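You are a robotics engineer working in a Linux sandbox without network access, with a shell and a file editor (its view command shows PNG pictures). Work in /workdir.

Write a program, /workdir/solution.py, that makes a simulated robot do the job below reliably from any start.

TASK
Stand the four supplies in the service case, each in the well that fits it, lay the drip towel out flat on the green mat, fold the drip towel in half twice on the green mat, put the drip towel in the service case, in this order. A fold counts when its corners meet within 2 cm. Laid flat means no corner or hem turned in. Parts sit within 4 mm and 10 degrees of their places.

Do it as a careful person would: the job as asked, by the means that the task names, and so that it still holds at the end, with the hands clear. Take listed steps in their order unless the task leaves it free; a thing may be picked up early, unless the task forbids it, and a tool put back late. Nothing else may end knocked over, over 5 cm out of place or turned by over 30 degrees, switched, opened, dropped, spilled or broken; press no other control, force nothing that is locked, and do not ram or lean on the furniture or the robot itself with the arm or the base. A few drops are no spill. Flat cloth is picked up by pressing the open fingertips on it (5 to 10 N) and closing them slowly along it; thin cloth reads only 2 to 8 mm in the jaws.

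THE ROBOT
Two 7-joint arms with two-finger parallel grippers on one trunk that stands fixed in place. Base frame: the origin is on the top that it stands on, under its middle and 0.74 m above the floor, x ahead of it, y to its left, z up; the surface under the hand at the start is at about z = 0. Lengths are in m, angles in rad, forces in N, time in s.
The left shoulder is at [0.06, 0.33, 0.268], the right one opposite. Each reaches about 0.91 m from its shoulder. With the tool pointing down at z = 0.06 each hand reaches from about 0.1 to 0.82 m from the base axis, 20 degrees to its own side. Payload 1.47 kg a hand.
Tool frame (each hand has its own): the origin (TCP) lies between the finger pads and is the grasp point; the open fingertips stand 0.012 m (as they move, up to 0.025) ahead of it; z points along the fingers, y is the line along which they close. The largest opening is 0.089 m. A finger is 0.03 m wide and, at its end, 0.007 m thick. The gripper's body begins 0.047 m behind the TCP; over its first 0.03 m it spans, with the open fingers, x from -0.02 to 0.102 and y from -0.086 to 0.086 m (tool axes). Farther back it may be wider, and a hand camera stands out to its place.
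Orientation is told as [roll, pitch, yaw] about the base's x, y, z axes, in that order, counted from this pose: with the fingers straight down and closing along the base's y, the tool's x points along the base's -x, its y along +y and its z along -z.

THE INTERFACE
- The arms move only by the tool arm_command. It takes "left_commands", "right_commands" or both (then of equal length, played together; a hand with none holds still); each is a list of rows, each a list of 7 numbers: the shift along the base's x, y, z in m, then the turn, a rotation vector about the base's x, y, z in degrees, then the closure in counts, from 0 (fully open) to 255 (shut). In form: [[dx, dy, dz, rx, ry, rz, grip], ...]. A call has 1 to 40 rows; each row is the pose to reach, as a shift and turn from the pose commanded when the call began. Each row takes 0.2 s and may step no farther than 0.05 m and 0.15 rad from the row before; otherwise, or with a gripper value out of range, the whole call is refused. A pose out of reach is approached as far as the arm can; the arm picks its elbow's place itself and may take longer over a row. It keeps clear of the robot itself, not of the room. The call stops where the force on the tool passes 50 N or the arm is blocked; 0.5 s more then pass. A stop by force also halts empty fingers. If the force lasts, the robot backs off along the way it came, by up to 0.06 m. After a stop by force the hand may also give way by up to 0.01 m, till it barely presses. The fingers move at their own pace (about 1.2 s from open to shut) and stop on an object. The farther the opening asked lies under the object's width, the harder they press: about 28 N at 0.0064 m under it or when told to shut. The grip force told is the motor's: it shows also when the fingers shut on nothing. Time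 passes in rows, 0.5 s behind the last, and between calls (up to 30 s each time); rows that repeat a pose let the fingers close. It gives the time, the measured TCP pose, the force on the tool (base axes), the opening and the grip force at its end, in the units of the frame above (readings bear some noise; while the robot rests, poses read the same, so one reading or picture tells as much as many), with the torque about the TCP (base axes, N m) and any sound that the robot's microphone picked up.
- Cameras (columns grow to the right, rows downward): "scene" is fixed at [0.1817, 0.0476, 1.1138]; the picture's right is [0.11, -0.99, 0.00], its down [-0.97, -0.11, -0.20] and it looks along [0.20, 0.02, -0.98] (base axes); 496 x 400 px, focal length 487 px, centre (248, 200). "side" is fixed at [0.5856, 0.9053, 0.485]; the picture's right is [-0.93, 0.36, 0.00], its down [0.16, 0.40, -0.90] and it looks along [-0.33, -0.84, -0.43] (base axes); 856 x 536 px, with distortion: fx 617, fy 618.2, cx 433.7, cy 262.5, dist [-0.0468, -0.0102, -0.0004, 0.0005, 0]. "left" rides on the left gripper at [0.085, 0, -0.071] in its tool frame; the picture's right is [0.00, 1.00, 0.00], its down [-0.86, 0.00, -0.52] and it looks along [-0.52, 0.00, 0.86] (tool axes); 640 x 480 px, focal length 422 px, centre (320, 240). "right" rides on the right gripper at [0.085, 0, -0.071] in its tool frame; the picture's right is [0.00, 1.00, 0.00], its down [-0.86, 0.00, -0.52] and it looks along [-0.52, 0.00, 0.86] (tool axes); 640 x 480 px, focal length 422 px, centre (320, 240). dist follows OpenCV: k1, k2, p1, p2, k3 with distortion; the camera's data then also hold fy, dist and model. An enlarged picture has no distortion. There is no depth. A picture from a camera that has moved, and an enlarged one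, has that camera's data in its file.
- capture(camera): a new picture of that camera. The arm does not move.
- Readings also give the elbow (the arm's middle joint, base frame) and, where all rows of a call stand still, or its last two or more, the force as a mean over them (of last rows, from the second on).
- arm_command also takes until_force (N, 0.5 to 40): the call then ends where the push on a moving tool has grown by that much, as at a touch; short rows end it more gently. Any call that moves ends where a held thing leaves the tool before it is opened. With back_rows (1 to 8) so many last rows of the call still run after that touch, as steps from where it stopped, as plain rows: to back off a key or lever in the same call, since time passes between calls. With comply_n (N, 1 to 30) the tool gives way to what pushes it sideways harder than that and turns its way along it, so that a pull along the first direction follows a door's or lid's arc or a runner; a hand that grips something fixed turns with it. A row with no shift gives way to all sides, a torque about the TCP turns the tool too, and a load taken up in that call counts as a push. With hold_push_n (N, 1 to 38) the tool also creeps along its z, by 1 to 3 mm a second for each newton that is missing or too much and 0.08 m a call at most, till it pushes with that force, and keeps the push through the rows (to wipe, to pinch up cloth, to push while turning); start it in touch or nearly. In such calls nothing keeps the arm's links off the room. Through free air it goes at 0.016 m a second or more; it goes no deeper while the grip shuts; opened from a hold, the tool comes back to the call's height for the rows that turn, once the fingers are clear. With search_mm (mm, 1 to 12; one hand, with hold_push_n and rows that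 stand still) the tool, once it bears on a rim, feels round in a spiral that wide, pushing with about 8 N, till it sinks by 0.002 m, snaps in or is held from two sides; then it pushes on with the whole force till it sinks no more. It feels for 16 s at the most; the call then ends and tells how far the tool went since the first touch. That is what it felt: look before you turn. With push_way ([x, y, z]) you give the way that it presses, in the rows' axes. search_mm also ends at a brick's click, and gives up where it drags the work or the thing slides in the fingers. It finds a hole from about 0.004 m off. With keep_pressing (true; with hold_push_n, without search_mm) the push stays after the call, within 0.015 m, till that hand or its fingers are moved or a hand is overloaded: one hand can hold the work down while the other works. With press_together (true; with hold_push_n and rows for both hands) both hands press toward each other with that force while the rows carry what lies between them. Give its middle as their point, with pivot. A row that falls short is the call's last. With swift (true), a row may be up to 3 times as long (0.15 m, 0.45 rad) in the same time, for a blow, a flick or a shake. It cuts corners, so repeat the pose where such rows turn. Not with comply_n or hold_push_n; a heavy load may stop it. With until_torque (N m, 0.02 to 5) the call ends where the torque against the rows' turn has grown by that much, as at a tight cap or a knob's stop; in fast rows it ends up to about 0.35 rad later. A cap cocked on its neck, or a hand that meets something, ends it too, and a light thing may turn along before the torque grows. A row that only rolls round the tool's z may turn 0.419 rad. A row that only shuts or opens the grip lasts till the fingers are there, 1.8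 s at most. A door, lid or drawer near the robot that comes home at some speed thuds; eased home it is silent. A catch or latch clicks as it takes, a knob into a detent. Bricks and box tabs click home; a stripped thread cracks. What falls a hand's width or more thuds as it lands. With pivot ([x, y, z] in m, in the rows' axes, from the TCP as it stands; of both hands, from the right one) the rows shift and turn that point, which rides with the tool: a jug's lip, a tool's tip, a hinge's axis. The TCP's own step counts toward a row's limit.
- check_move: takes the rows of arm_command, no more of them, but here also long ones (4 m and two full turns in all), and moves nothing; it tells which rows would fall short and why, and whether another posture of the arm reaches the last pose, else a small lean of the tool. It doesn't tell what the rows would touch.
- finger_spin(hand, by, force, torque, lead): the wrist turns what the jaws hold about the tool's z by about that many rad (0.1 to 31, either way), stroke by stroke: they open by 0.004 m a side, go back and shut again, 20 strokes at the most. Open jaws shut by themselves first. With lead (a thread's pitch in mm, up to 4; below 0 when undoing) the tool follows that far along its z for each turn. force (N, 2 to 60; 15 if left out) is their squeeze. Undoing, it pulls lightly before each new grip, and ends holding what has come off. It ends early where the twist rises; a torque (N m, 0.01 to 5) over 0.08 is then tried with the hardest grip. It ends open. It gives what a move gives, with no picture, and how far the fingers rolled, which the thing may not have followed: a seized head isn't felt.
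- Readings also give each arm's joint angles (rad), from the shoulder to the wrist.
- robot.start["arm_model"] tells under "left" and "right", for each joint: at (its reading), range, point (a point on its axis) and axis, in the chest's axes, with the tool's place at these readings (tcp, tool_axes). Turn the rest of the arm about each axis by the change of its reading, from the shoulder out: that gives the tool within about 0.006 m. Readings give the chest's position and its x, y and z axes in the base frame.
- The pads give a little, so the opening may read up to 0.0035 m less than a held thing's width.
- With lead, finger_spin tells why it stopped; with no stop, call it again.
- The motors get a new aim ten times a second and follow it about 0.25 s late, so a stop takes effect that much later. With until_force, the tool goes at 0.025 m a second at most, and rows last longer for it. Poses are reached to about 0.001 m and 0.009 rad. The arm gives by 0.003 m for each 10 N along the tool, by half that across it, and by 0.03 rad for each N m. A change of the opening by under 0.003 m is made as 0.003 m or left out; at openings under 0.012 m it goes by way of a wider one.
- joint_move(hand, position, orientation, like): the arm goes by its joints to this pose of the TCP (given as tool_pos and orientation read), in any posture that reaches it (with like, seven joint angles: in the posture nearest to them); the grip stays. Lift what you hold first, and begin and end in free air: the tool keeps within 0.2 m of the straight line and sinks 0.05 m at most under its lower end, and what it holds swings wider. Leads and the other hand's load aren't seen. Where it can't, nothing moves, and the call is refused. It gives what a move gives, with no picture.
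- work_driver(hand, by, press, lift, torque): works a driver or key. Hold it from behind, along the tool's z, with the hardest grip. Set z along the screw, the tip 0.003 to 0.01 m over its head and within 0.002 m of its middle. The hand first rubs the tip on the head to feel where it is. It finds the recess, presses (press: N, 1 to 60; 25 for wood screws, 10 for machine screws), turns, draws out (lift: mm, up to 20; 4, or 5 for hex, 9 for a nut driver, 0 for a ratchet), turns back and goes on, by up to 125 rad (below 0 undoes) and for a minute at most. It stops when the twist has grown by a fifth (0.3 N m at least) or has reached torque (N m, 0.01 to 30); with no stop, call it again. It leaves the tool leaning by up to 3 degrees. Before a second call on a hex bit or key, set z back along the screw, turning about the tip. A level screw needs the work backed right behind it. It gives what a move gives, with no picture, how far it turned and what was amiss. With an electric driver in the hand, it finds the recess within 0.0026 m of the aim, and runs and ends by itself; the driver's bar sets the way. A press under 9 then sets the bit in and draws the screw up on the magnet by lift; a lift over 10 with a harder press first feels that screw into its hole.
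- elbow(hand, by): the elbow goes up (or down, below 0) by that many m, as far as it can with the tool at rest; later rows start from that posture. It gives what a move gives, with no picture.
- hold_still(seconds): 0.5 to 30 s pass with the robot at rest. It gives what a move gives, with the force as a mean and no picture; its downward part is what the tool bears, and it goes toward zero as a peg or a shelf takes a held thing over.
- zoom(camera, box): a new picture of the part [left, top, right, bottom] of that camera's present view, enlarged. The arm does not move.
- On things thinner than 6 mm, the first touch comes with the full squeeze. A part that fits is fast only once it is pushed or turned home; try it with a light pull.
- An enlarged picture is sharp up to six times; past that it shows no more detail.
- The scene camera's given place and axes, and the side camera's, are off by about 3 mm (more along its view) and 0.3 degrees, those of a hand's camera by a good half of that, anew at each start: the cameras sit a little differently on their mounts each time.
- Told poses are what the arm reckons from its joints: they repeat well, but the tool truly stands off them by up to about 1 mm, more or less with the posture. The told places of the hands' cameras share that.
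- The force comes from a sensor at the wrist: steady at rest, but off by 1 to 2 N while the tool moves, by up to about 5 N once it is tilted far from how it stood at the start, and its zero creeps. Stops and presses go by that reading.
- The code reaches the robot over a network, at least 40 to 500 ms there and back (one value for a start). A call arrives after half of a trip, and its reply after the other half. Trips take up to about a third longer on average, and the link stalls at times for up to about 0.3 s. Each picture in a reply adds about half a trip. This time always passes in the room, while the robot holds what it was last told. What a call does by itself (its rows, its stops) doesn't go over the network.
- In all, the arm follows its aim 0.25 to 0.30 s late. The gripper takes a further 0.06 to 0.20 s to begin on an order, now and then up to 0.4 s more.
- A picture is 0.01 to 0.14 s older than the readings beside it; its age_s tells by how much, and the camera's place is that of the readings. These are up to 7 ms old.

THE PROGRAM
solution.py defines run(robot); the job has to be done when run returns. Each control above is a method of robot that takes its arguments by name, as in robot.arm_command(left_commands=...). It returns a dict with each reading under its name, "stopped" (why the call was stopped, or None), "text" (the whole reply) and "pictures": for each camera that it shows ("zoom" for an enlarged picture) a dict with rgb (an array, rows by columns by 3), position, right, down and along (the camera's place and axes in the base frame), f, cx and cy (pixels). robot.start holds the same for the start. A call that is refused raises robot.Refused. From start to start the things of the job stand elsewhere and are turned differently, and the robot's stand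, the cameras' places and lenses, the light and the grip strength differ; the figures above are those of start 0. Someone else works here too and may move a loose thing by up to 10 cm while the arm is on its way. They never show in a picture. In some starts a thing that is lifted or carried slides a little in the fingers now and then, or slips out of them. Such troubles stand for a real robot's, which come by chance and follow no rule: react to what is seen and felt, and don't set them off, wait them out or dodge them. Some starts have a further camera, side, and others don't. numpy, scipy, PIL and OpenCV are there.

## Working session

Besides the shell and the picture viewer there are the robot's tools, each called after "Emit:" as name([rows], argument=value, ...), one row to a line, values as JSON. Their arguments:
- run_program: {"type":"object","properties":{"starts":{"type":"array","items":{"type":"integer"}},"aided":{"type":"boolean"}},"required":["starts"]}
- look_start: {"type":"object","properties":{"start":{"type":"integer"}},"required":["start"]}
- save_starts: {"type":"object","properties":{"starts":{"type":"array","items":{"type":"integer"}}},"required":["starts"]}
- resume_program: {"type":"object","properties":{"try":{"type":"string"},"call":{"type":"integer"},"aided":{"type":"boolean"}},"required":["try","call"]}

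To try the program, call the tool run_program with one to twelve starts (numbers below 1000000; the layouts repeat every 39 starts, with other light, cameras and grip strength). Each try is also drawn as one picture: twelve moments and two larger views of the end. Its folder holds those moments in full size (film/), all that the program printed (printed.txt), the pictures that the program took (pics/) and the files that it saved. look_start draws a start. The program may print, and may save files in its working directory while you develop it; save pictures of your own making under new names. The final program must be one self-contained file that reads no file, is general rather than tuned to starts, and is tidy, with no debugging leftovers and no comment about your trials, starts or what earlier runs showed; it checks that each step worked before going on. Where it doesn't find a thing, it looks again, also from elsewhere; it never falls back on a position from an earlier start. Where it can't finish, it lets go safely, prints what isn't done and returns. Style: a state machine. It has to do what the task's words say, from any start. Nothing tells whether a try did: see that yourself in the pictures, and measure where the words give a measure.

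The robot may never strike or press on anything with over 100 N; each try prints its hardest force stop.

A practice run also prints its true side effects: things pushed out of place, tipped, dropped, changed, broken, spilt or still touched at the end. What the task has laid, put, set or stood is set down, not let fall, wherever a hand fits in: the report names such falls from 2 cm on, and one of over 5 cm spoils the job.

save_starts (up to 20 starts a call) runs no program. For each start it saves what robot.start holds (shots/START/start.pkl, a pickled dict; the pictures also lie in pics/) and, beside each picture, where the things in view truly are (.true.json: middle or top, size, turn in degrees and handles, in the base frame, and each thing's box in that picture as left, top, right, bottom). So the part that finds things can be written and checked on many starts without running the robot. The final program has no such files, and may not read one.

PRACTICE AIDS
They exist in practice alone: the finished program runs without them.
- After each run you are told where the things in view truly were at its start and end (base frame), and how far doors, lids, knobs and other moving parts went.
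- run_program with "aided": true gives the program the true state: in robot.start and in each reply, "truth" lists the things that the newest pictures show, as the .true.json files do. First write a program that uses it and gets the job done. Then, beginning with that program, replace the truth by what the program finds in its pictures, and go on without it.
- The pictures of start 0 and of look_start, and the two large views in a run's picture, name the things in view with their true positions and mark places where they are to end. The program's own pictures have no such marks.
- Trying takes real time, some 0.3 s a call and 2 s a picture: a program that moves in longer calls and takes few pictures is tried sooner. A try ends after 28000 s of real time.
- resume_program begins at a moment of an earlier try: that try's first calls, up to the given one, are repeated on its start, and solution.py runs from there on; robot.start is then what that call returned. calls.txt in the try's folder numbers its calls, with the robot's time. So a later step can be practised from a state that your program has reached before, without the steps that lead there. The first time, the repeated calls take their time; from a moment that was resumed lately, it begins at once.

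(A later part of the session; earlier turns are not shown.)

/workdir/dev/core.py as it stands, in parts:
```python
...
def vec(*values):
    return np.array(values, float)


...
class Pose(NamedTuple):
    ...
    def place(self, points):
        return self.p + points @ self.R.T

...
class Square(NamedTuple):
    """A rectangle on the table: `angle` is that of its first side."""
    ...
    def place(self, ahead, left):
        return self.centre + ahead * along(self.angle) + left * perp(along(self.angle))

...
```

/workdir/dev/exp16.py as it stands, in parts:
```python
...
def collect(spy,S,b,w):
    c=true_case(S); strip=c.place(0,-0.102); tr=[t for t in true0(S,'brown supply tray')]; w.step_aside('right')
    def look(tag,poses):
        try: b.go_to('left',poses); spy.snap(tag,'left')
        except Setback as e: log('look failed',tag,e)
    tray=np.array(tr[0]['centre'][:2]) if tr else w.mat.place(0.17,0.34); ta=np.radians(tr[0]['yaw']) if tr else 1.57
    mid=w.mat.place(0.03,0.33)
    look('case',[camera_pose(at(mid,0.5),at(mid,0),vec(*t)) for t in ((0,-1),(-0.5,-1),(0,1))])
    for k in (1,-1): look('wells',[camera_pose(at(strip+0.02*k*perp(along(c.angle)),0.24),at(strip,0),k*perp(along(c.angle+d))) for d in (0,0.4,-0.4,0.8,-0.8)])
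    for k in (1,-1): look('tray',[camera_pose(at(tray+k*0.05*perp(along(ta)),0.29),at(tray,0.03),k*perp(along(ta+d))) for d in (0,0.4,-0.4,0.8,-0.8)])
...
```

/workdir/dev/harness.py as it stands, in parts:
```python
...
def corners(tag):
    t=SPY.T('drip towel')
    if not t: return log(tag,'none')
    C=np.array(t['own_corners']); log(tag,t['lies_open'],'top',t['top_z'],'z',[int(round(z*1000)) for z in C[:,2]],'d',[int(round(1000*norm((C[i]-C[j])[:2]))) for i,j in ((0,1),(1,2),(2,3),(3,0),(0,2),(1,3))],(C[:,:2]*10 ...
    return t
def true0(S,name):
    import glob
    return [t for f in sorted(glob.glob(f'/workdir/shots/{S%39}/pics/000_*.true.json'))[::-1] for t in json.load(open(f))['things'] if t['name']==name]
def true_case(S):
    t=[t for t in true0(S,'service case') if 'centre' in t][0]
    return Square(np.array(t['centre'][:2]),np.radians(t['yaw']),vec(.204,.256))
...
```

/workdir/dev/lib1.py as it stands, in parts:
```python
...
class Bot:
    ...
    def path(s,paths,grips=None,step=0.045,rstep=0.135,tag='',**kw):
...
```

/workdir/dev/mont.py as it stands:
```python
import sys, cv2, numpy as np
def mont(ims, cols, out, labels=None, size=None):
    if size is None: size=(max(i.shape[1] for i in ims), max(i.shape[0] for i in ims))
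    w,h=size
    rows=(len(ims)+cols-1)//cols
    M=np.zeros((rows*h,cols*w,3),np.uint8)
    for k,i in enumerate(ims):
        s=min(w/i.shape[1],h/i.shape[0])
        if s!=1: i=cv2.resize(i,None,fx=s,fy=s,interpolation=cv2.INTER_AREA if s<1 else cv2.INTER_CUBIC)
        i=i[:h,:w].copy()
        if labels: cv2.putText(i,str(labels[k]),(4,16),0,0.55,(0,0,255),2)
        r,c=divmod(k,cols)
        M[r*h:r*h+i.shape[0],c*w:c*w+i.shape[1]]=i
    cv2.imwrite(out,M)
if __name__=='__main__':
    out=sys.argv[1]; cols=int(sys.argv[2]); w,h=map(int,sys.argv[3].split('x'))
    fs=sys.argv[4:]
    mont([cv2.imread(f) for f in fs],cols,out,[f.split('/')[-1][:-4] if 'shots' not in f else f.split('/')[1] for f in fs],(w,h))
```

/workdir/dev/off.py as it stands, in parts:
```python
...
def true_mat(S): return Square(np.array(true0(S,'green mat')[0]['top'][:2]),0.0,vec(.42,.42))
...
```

```bash
cd /workdir; cat > dev/sum2.py <<'EOF'
import sys,glob,re,json,numpy as np
RUN=sys.argv[1]
def sp(l):
    C=np.array(json.loads(l[l.index('[['):])); d=sorted(np.hypot(*(C[i]-C[j])) for i in range(4) for j in range(i)); lo=float(l.split(' top')[0].split()[-1])
    return lo,d
for d in sorted(glob.glob(f'/workdir/runs/{RUN}_start*/'),key=lambda d:int(d.split('start')[-1].strip('/'))):
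    out=[]; st=None; sup=''
    for l in open(d+'log.txt'):
        l=l.rstrip()
        if l.startswith('STATE'): st=l.split()[1]
        if l.startswith('variant'): out.append(l[8:].replace("'",'').replace(' ',''))
        elif l.startswith('SUPPLIES'): sup=l
        elif l.startswith('searched'): out.append('srch')
        elif l.startswith('SETBACK'): out.append('<'+l[8:60]+'>')
        elif l.startswith('act'): out.append(l.split()[1])
        elif l.startswith('spread plan'): out.append('['+' '.join(l.split()[2:])+']')
        elif l.startswith('pinched') and st in('FOLD_AGAIN','STOW'): out.append('w%.0f'%(1e4*w))
        elif l.startswith(('towel ','stowed ','  st ')) and '[[' in l:
            lo,dd=sp(l); tag=l.split()[1]+':' if l.startswith('  st') else ''
            if l.startswith('  st a'): continue
            out.append(f'{tag}{lo}' if lo>0.6 and not tag else f'{tag}S{dd[1]:.0f}' if lo>0.4 and not tag else f'{tag}Q{dd[-1]:.0f}')
        elif l.startswith(('Traceback','  File')) or 'Error' in l[:30]: out.append('!!'+l[:80])
        elif 'STOP' in l and 'until' not in l: out.append('!'+st+':'+l.split('STOP')[1][:40])
        m=re.search(r' w=([\d.]+)',l)
        if m: w=float(m.group(1))
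    t=re.findall(r'\[(\d+)\.\d/(\d+)\]',open(d+'log.txt').read())[-1]
    print('==',d.split('start')[-1].strip('/'),t,' '.join(out))
    if len(sys.argv)>2: print('    ',sup)
EOF
python3 dev/sum2.py 029 1
```

```text
== 0 ('596', '1370') {F2:{}} Q233 draw S160 [3.71 Tn 67 5.9] spread S150 [1.16 Tf 59 1.2] spread 0.94 [0.33 Tf -7 3.9] spread 0.99 fold S7 fold2 w37 w43 b:Q27 c:Q8 Q8 stow w37 b:Q45 c:Q19 Q19
     SUPPLIES bridge 0.5/4/0 tub 0.9/4/0 dropper 1.4/4/0 bottle 0.9/4/0 case [0.318, 0.353] -75.0
== 2 ('440', '1138') {F2:{lead:0.9,slack:0.001,rake:0.0}} Q208 draw S136 [2.14 Tn 74 1000.0] [2.2 Tn 75 5.6] spread 0.69 [0.39 Tf -66 4.7] spread 0.99 fold S5 fold2 w41 w43 b:Q86 c:Q54 Q55 stow w36 b:Q47 c:Q33 Q32
     SUPPLIES bridge 0.4/4/0 tub 0.8/4/0 dropper 0.6/4/0 bottle 0.8/4/0 case [0.29, 0.319] 76.0
== 4 ('552', '1333') {F2:{ni:0.015,fi:0.024,slack:-0.004,fo:0.044}} !STAND: stopped in row 2 (left hand): it sank a srch Q215 draw Q307 draw S131 [2.44 Ff -70 0.6] spread 0.89 [0.49 Tf 22 1.6] spread 0.99 fold S6 fold2 w39 w44 b:Q29 c:Q12 Q12 stow w36 b:Q34 c:Q17 Q16
     SUPPLIES bridge 1.9/4/0 tub 1.3/4/0 dropper 1.6/4/0 bottle 2.4/4/0 case [0.331, 0.338] -152.0
== 9 ('609', '1499') {F2:{}} !STAND: stopped in row 2 (left hand): it sank a srch Q216 draw Q312 draw !FLATTEN: stopped in row 2 (right hand): the held <the towel is not in the fingers> Q323 draw Q260 [4.55 Tf -68 1.6] spread 0.63 [1.56 Tf -7 1.0] spread 0.73 [0.85 Tn -89 1000.0] [1.01 Tf 91 4.8] spread 0.87 [0.19 Tf 2 2.4] spread 0.98 fold S9 fold2 w36 w44 b:Q67 c:Q13 Q14 stow w40 b:Q66 c:Q34 Q34
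     SUPPLIES bridge 1.6/4/0 tub 0.5/4/0 dropper 0.9/4/0 bottle 0.9/4/0 case [0.326, 0.342] -89.0
== 11 ('558', '1230') {F2:{lead:0.9,slack:0.001,rake:0.0}} Q245 draw S151 [3.43 Tn 79 1000.0] [3.55 Tn 79 4.4] spread S140 [3.39 Ff 3 0.9] spread 0.75 [0.29 Tf -46 2.2] spread 0.87 [1.01 Tn 98 3.0] spread 0.96 [0.56 Tf 4 1.0] spread 0.88 [0.95 Tf 0 0.9] spread 0.73 [1.05 Tf 2 1.0] spread 0.93
     SUPPLIES bridge 0.9/4/0 tub 0.4/4/0 dropper 0.5/4/0 bottle 0.6/4/0 case [0.355, 0.34] 90.0
== 12 ('601', '1494') {F2:{ni:0.015,fi:0.024,slack:-0.004,fo:0.044}} !STAND: stopped in row 2 (left hand): it sank a srch !STAND: stopped in row 2 (left hand): it sank a srch Q238 draw Q229 draw S72 [0.88 Tn 74 4.6] spread 0.91 [0.22 Tf 1 4.1] spread 0.83 [0.54 Tn -92 1.5] spread 0.95 [0.22 Tf 1 1.8] spread 0.97 fold S9 fold2 w48 w44 b:Q36 c:Q16 Q17 stow w36 b:Q44 c:Q29 Q30
     SUPPLIES bridge 1.3/4/0 tub 0.6/4/0 dropper 0.8/4/0 bottle 2.1/4/0 case [0.314, 0.323] 94.0
== 17 ('699', '1659') {F2:{}} Q223 draw S143 [2.08 Ff -24 1.0] spread S109 [1.31 Tf -13 1.8] spread 0.9 [0.4 Tf 10 1.1] spread 0.91 [0.27 Tf 8 1.1] spread 0.91 [0.37 Tf 6 1.2] spread 0.91 [0.44 Tf 8 1.1] spread 1.0 fold S11 fold2 w36 w44 b:Q25 c:Q13 Q13 stow w40 b:Q28 c:Q18 Q18
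     SUPPLIES bridge 1.3/4/0 tub 1.3/4/0 dropper 2.1/4/0 bottle 1.7/4/0 case [0.305, 0.227] 133.0
== 19 ('470', '1196') {F2:{lead:0.9,slack:0.001,rake:0.0}} Q179 draw Q272 [2.83 Tf -22 1.5] spread 0.91 [0.66 Tf -9 1.2] spread 0.97 fold S5 fold2 w48 w53 b:Q32 c:Q17 Q17 stow w113 b:Q203 c:Q195 Q200
     SUPPLIES bridge 1.8/4/0 tub 1.2/4/0 dropper 0.5/4/0 bottle 1.0/4/0 case [0.306, 0.338] 88.0
== 24 ('481', '1124') {F2:{ni:0.015,fi:0.024,slack:-0.004,fo:0.044}} srch Q234 draw S135 [1.92 Tn -75 7.2] spread 0.94 [0.25 Tf 0 4.1] spread 0.83 [0.46 Tn -96 1.5] spread 0.98 fold S4 fold2 w40 w127 b:Q85 !FOLD_AGAIN: stopped in row 13 (right hand): the for c:Q118 Q118
     SUPPLIES bridge 0.2/4/0 tub 1.8/4/0 dropper 1.9/4/0 bottle 1.8/4/0 case [0.307, 0.315] 140.0
== 29 ('603', '1541') {F2:{}} !STAND: stopped in row 2 (left hand): it sank a srch Q221 draw S125 [1.96 Tf 50 1.3] spread S200 [0.86 Tn 92 2.3] spread 0.98 [0.27 Tf -1 1.4] spread 0.9 [0.37 Tf -6 1.4] spread 0.98 [0.41 Tf -12 1.4] spread 0.98 fold S6 fold2 w40 w51 b:Q20 c:Q16 Q16 stow w109 b:Q141 c:Q118 Q118
     SUPPLIES bridge 0.8/4/0 tub 1.0/4/0 dropper 1.0/4/0 bottle 0.9/4/0 case [0.322, 0.398] -76.0
== 31 ('691', '1813') {F2:{lead:0.9,slack:0.001,rake:0.0}} Q226 draw S149 [3.07 Ff -68 1.1] spread S72 [2.89 Tf -19 2.7] spread S165 [2.45 Tf -58 1000.0] [2.82 Tn 122 1000.0] draw S72 draw S65 [2.7 Tf 71 1000.0] [2.86 Tn -109 1000.0] [3.59 Tf 71 4.2] spread 0.71 [0.79 Tf -7 1.8] spread 0.97 fold S3 fold2 w36 !FOLD_AGAIN: stopped in row 4 (right hand): the forc w44 b:Q77 c:Q19 Q18 stow w97 b:Q109 c:Q150 Q150
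     SUPPLIES bridge 0.7/4/0 tub 0.6/4/0 dropper 1.4/4/0 bottle 1.9/4/0 case [0.29, 0.266] 75.0
== 35 ('626', '1679') {F2:{ni:0.015,fi:0.024,slack:-0.004,fo:0.044}} Q196 draw S148 draw S132 [2.84 Ff 7 1.1] spread S126 [3.15 Ff -37 3.2] spread Q272 draw Q187 draw S152 [1.73 Tf 55 4.2] spread 0.9 [0.52 Tf -4 1.8] spread 0.98 fold S9 fold2 w36 w51 b:Q22 c:Q13 Q14 stow w36 b:Q28 c:Q36 Q36
     SUPPLIES bridge 0.3/4/0 tub 0.5/4/0 dropper 0.8/4/0 bottle 0.9/4/0 case [0.317, 0.314] -115.0
```

```bash
cd /workdir; for s in 24 31; do echo == $s; grep -A22 "^act fold2" runs/029_start$s/log.txt | grep -v "x[0-9]*_" | cut -c1-330; done; for s in 19 29; do echo == $s; grep -A16 "^act stow" runs/029_start$s/log.txt | grep -v "x[0-9]*_" | cut -c1-250; done
```

```text
== 24
act fold2 [[0.427, -0.007], [0.309, -0.006]]
enter 5.09 [('right', 1), ('left', 1)]
  #185 [443.6/936] joint  dq=0.07 | r [ 0.304 -0.005  0.13 ] [-0.    0.25  3.12] F=[-0.1 -0.2  0.1] w=0.0887 g=0.0 q=[-1.3  0.2  2.3  2.5 -0.6  0.7  1.4]  
  #186 [446.5/939] joint  dq=0.01 | l [ 0.435 -0.007  0.13 ] [ 0.   -0.42  3.13] F=[0.5 0.  0. ] w=0.0887 g=0.1 q=[-1.9 -0.6  2.4  1.6  0.6  1.5  0.3]  
  #187 [448.0/942] arm_c4  | r [ 0.304 -0.005  0.035] [0.01 0.25 3.13] F=[0.5 0.  0.4] w=0.034 g=0.1 q=[-1.3 -0.2  2.3  2.6 -0.2  0.3  1.2]  
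  #188 [451.6/959] arm_c6 {'hold_push_n': 7.0} | r [ 0.307 -0.003  0.029] [-0.01  0.24  3.12] F=[-0.1  0.8  6.4] w=0.004 g=22.3 q=[-1.4 -0.2  2.4  2.6 -0.2  0.3  1.2]  
  #189 [452.8/968] arm_c2  | r [ 0.303 -0.009  0.071] [0.   0.25 3.12] F=[ 0.1 -0.5  0.2] w=0.004 g=22.3 q=[-1.2 -0.   2.2  2.6 -0.5  0.5  1.4]  
pinched ['right']
  #190 [454.3/978] arm_c1  | l [ 0.435 -0.007  0.13 ] [ 0.   -0.42  3.12] F=[ 0.5  0.  -0.2] w=0.0445 g=0.0 q=[-1.9 -0.6  2.4  1.6  0.6  1.5  0.3]  
  #191 [455.9/990] arm_c4  | l [ 0.435 -0.007  0.037] [-0.   -0.41  3.12] F=[ 0.4 -0.2  0.6] w=0.0445 g=0.1 q=[-1.9 -0.8  2.4  1.7  0.7  1.3  0.2]  
ridge ['left']
  #192 [457.8/1003] arm_c1  | l [ 0.435 -0.006  0.037] [-0.   -0.41  3.12] F=[ 0.1  0.  -0.2] w=0.0127 g=20.9 q=[-1.9 -0.8  2.4  1.7  0.7  1.3  0.2]  
pinched ['left']
  st a 0.42 top 0.06 z [1, 1, 5, 4] d [273, 3, 271, 3, 273, 271] [[425, -151], [432, 122], [435, 122], [423, -149]]
  #194 [462.8/1048] arm_c19  | l [0.627 0.082 0.202] [ 0.6  -0.24 -1.64] F=[ 0.3 -1.  -0.4] w=0.0115 g=20.6 q=[-1.7 -0.5  2.1  2.1  1.1  0.4  1.2] | r [ 0.629 -0.053  0.202] [ 0.6   0.23 -1.49] F=[0.3 0.9 0.1] w=0.004 g=22.3 q=[-0.6  0.6  1.2  2.  -1.3  0.5 -0.2]  
hung [0.0115, 0.004]
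  st b 0.08 top 0.201 z [-6, 0, 56, 44] d [19, 70, 36, 68, 85, 60] [[634, 19], [623, 34], [628, 104], [657, 83]]
  #196 [466.9/1089] arm_c13  | l [0.369 0.082 0.043] [ 0.71 -0.22 -1.65] F=[ 0.2 -0.9 -0.6] w=0.0115 g=21.2 q=[-0.8 -0.7  1.9  2.6  2.8  0.2  0.2] | r [ 0.366 -0.052  0.041] [ 0.7   0.22 -1.49] F=[-1.6  1.4 -0.9] w=0.004 g=21.7 q=[-0.6  0.4  1.3  2.7 -2.2  0.7  1.1] STOP stopped in row 13 (right hand): the force on the tool pass
  st c 0.3 top 0.042 z [2, 1, 3, 1] d [13, 105, 28, 90, 118, 78] [[570, 8], [564, 19], [502, 104], [520, 83]]
letgo [0.0115, 0.004]
== 31
act fold2 [[0.427, -0.107], [0.31, -0.105]]
enter 3.05 [('right', 1), ('left', 1)]
  #223 [613.0/1431] joint  dq=0.08 | r [ 0.304 -0.105  0.13 ] [-0.   -0.25 -0.01] F=[-0.4 -0.5  0. ] w=0.0887 g=0.0 q=[ 2.7 -0.8 -1.4  2.4  2.  -1.2  2. ]  
  #224 [616.0/1435] joint  dq=0.06 | l [ 0.432 -0.107  0.13 ] [-0.    0.25 -0.01] F=[ 0.6 -1.6 -0.2] w=0.0887 g=0.1 q=[-0.   1.1  1.4  1.5 -0.9  1.5 -1.8]  
  #225 [617.7/1438] arm_c4  | r [ 0.304 -0.106  0.034] [ 0.   -0.25 -0.01] F=[-0.6 -0.2  0. ] w=0.034 g=0.1 q=[ 3.  -0.8 -1.8  2.5  1.7 -1.   2.3]  
  #226 [620.4/1456] arm_c6 {'hold_push_n': 7.0} | r [ 0.307 -0.105  0.028] [ 0.   -0.25 -0.01] F=[-0.2  0.4  7.9] w=0.004 g=27.9 q=[ 3.  -0.8 -1.8  2.5  1.7 -1.   2.3]  
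  #227 [621.7/1469] arm_c2  | r [ 0.305 -0.106  0.073] [ 0.   -0.24 -0.01] F=[-0.4 -0.3 -0.3] w=0.0036 g=28.0 q=[ 2.9 -0.7 -1.6  2.5  1.9 -1.   2.2]  
pinched ['right']
  #228 [623.5/1489] arm_c1  | l [ 0.432 -0.107  0.13 ] [-0.    0.25 -0.01] F=[ 0.6 -1.4 -0.2] w=0.05 g=0.2 q=[-0.   1.1  1.4  1.5 -0.9  1.5 -1.8]  
  #229 [625.6/1514] arm_c4  | l [ 0.431 -0.107  0.034] [ 0.    0.25 -0.01] F=[ 0.6 -1.4  0. ] w=0.05 g=0.2 q=[-0.   1.3  1.3  1.5 -1.   1.4 -1.8] STOP stopped in row 4 (right hand): the force on the tool passed its limit at 50 N (the readings are from after the stop); th ['stops so far: 1, the hardest at 50 N']
ridge ['left']
  #230 [627.5/1537] arm_c1  | l [ 0.431 -0.107  0.034] [ 0.    0.25 -0.01] F=[ 0.6 -1.5  0.1] w=0.0044 g=28.0 q=[-0.   1.3  1.3  1.5 -1.   1.4 -1.8]  ['stops so far: 1, the hardest at 50 N']
pinched ['left']
  st a 0.4 top 0.062 z [3, 1, 1, 3] d [0, 254, 4, 250, 254, 250] [[436, -233], [436, -233], [434, 21], [434, 17]]
  #232 [632.9/1590] arm_c19  | l [ 0.627 -0.023  0.202] [-0.6   0.24  1.49] F=[ 0.5 -1.7 -0.6] w=0.0044 g=27.6 q=[-0.4  0.7  1.2  1.8 -1.3  0.7 -0.2] | r [ 0.629 -0.148  0.2  ] [-0.61 -0.23  1.65] F=[-0.3 -0.4 -0.1] w=0.0036 g=27.6 q=[ 2.6 -1.1 -1.5  1.7  1.6 -1.1 -0.3]  ['stops so far: 1, the hardest at 50 N']
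hung [0.0044, 0.0036]
  st b 0.09 top 0.207 z [71, 56, 53, 66] d [23, 14, 41, 77, 36, 54] [[690, -4], [667, -3], [654, 2], [613, 0]]
  #234 [637.1/1637] arm_c13  | l [ 0.372 -0.023  0.04 ] [-0.46  0.24  1.52] F=[ 0.6 -1.4 -0.6] w=0.0044 g=27.7 q=[-0.3  0.6  1.1  2.4 -1.8  0.6  0.7] | r [ 0.371 -0.148  0.041] [-0.41 -0.24  1.62] F=[-0.1  0.   0.1] w=0.0036 g=27.5 q=[ 2.4 -1.2 -1.6  2.8  1.2 -1.2  0.6]  ['stops so far: 1, the hardest at 50 N']
  st c 0.24 top 0.046 z [6, 2, 1, 1] d [10, 6, 15, 10, 5, 19] [[501, 3], [509, -3], [506, 2], [491, 2]]
letgo [0.0044, 0.0036]
== 19
act stow [[0.386, 0.022]]
enter 0.63 [('left', 1)]
  #189 [447.8/1108] joint  dq=0.03 | l [0.363 0.018 0.13 ] [ 0.   -0.   -1.43] F=[0.2 0.3 0.1] w=0.0888 g=0.0 q=[ 1.4  0.6 -0.9  1.7 -2.6 -1.1 -1.1]  
  #190 [449.2/1110] arm_c4  | l [0.363 0.018 0.031] [ 0.    0.   -1.43] F=[-0.3  0.1  0.4] w=0.046 g=0.0 q=[ 1.3  0.8 -0.7  1.8 -2.5 -0.9 -1.2]  
  #191 [452.7/1126] arm_c14 {'hold_push_n': 7.0} | l [0.386 0.021 0.028] [ 0.   -0.   -1.42] F=[-1.4  0.1  7.9] w=0.0115 g=24.0 q=[ 1.2  0.8 -0.7  1.7 -2.5 -0.9 -1.2]  
  #192 [453.8/1132] arm_c2  | l [0.385 0.022 0.071] [-0.    0.   -1.43] F=[ 0.  -0.2  0.1] w=0.0113 g=23.2 q=[ 1.3  0.7 -0.8  1.7 -2.5 -1.  -1.2]  
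pinched ['left']
  st a 0.23 top 0.062 z [10, 6, 1, 1] d [15, 9, 16, 3, 17, 16] [[505, 106], [490, 109], [493, 118], [506, 109]]
  #194 [458.5/1158] arm_c19  | l [0.294 0.48  0.21 ] [-0.16  0.22 -0.05] F=[ 0.1  0.8 -0.2] w=0.0113 g=22.8 q=[ 0.6  0.4 -1.4  2.  -2.8 -1.3 -1. ]  
hung [0.0113]
  st b 0.14 top 0.202 z [5, 60, 39, 5] d [200, 52, 172, 12, 171, 203] [[366, 365], [231, 513], [224, 461], [359, 355]]
  #196 [461.6/1178] arm_c11  | l [0.289 0.282 0.04 ] [ 0.06  0.38 -0.03] F=[ 0.   1.5 -0.4] w=0.0113 g=22.8 q=[ 1.   0.7 -1.   2.3 -2.5 -1.  -0.5]  
  st c 0.25 top 0.056 z [5, 9, 5, 5] d [167, 26, 195, 12, 193, 168] [[365, 332], [215, 405], [191, 416], [361, 321]]
letgo [0.0113]
== 29
act stow [[0.388, 0.061]]
enter 0.31 [('left', 1)]
  #247 [581.9/1445] joint  dq=0.11 | l [0.365 0.063 0.13 ] [ 0.   -0.    1.48] F=[0.1 0.1 0.1] w=0.0888 g=0.0 q=[-1.6 -0.6  2.   1.9 -2.5 -1.1  1.6]  
  #248 [583.4/1448] arm_c4  | l [0.366 0.064 0.031] [ 0.   -0.    1.48] F=[-0.2 -0.1  0. ] w=0.0456 g=0.1 q=[-1.8 -0.8  2.2  2.  -2.3 -0.9  1.5]  
  #249 [586.8/1466] arm_c14 {'hold_push_n': 7.0} | l [0.388 0.061 0.028] [-0.    0.    1.47] F=[-1.7 -0.2  7.4] w=0.0112 g=27.1 q=[-1.8 -0.8  2.2  1.9 -2.3 -0.9  1.4]  
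  #250 [587.8/1473] arm_c2  | l [0.388 0.061 0.071] [0.   0.   1.48] F=[ 0.2 -0.2 -0.3] w=0.0109 g=26.0 q=[-1.8 -0.8  2.1  1.8 -2.3 -1.   1.5]  
pinched ['left']
  st a 0.23 top 0.062 z [1, 6, 3, 2] d [7, 15, 4, 16, 16, 13] [[499, -31], [498, -24], [513, -24], [511, -21]]
  #252 [592.5/1503] arm_c19  | l [0.313 0.536 0.211] [ 0.06 -0.13 -2.89] F=[ 0.3 -0.2  0. ] w=0.0112 g=27.4 q=[-2.7 -0.7  1.6  2.  -2.5 -1.4  2. ]  
hung [0.0112]
  st b 0.13 top 0.202 z [34, 50, 5, 5] d [27, 119, 25, 123, 99, 141] [[368, 508], [360, 534], [317, 423], [298, 407]]
  #254 [595.5/1522] arm_c11  | l [0.361 0.347 0.04 ] [-0.03 -0.2  -2.9 ] F=[-0.1  0.1 -0.2] w=0.0112 g=27.9 q=[-2.3 -0.9  1.9  2.2 -2.2 -1.1  2.4]  
  st c 0.21 top 0.06 z [5, 23, 5, 5] d [41, 89, 29, 99, 72, 118] [[390, 451], [379, 490], [326, 419], [307, 397]]
letgo [0.0112]
```

```bash
cd /workdir; python3 - <<'EOF'
import sys,glob,cv2; sys.path.insert(0,'dev')
from mont import mont
ims=[];lab=[]
for s in (0,4,9,19,29,35):
    fs=sorted(glob.glob(f'runs/029_start{s}/x*_z?_*.png'))[-6:]
    ims+= [cv2.imread(f) for f in fs]; lab+=[f'{s} '+f.split('/')[-1][5:7] for f in fs]
mont(ims,6,'dev/m0.png',lab,(300,230))
EOF
```

```text
(no output)
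```

View /workdir/dev/m0.png

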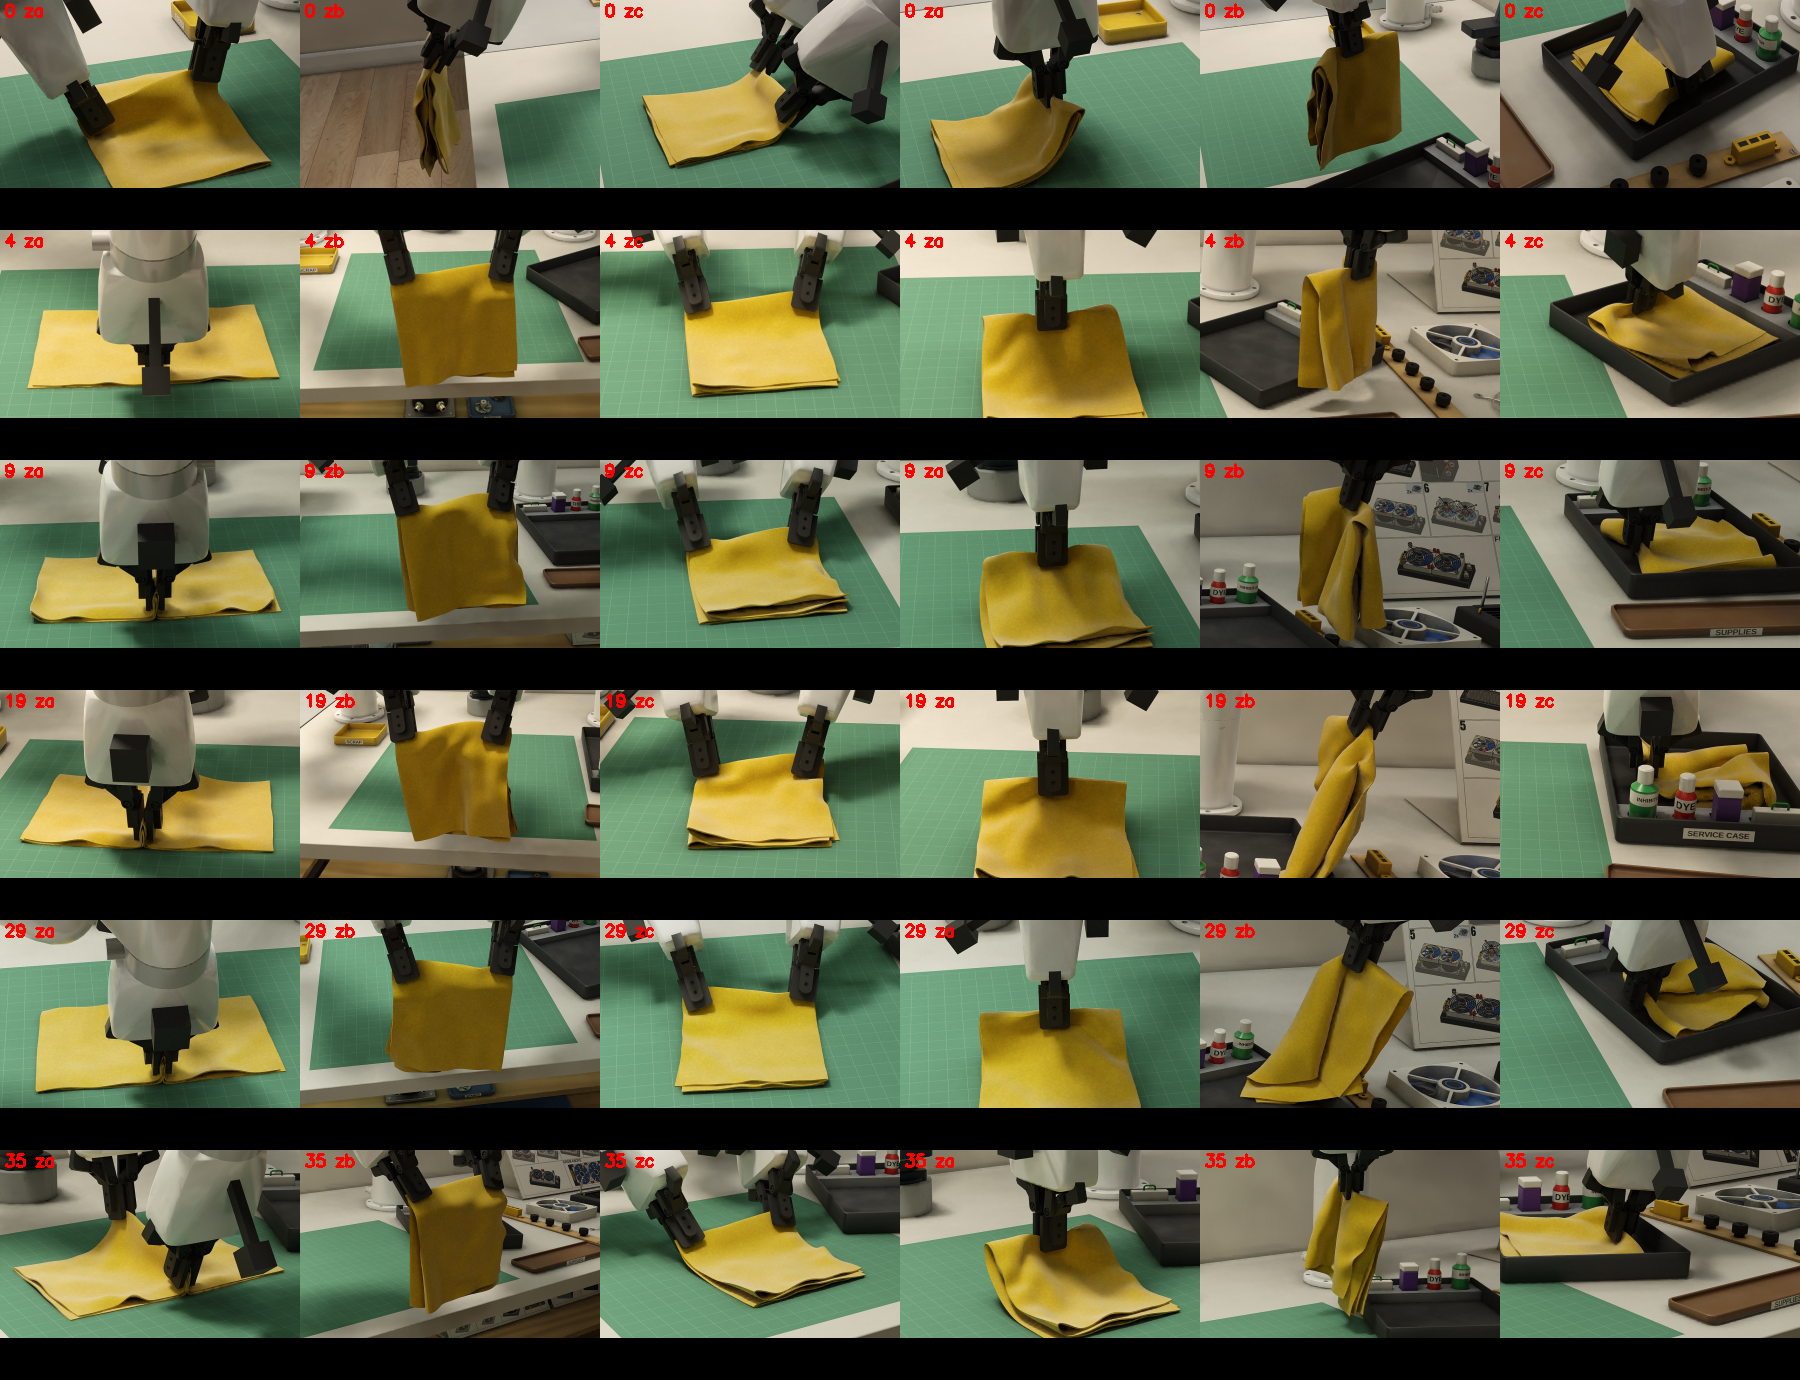

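```bash
cd /workdir/dev; grep -h "^in tray" ../runs/029_start*/log.txt; python3 - <<'EOF'
from off import *
im=np.full((5*330,8*240,3),255,np.uint8)
for S in range(39):
    c=true_case(S); m=true_mat(S); ox,oy=(S%8)*240,(S//8)*330
    px=lambda p:(int(ox+30+(p[0]-0.0)*300),int(oy+200-(p[1]-m.centre[1])*300))
    def poly(P,col): cv2.polylines(im,[np.array([px(p) for p in P])],True,col,1)
    poly(m.corners(),(0,160,0)); poly(c.corners(),(0,0,0)); poly(Square(c.place(0,-0.1),c.angle,vec(.196,.048)).corners(),(0,0,255))
    t=true0(S,'brown supply tray')
    if t: poly(Square(np.array(t[0]['centre'][:2]),np.radians(t[0]['yaw']),np.array(t[0]['size'][:2])).corners(),(0,80,160))
    cv2.circle(im,px((0.06,0.33)),20,(128,128,128),1); cv2.circle(im,px((0.06,-0.33)),20,(128,128,128),1)
    cv2.putText(im,f'{S} {np.degrees(c.angle):.0f}',(ox+5,oy+300),0,0.6,(0,0,0),1)
cv2.imwrite('m0.png',im)
print(sorted(int(np.degrees(true_case(S).angle)) for S in range(39)))
EOF
```

```text
in tray [[77, 74], [87, 66], [91, 62], [73, 65]] [[91, 62], [-81, 71], [-81, -75], [76, -86]]
in tray [[-79, -39], [-80, -56], [-65, -65], [-78, -44]] [[-80, -56], [75, -58], [88, 74], [-70, 87]]
in tray [[-80, -72], [-65, -70], [-63, -69], [-66, -65]] [[-80, -72], [75, -61], [82, 74], [-72, 85]]
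in tray [[-4, -84], [63, 75], [72, 101], [-15, -80]] [[-3, -88], [73, -88], [72, 101], [-84, 73]]
in tray [[-91, -49], [-77, -55], [-71, -69], [-90, -42]] [[79, -70], [91, 74], [-59, 99], [-91, -49]]
in tray [[-36, 55], [-76, 54], [-19, -15], [-3, -39]] [[60, 75], [-87, 54], [-67, -71], [62, -33]]
in tray [[-77, -58], [-143, 18], [-164, 65], [-99, 12]] [[50, -69], [70, 24], [-108, 114], [-130, -9]]
in tray [[86, 64], [85, 65], [83, 35], [66, 67]] [[-72, 68], [-84, -76], [72, -91], [85, 65]]
in tray [[-73, -91], [-57, -90], [-60, -94], [-66, -94]] [[-81, 62], [-73, -91], [93, -66], [71, 74]]
in tray [[-81, -73], [-82, -70], [-57, -88], [-76, -60]] [[72, 75], [-83, 70], [-81, -73], [78, -67]]
[-155, -152, -147, -115, -90, -90, -89, -76, -75, -42, 69, 75, 75, 76, 78, 84, 86, 88, 90, 90, 90, 90, 90, 90, 90, 90, 90, 92, 94, 101, 117, 117, 124, 133, 140, 143, 167, 169, 177]
```

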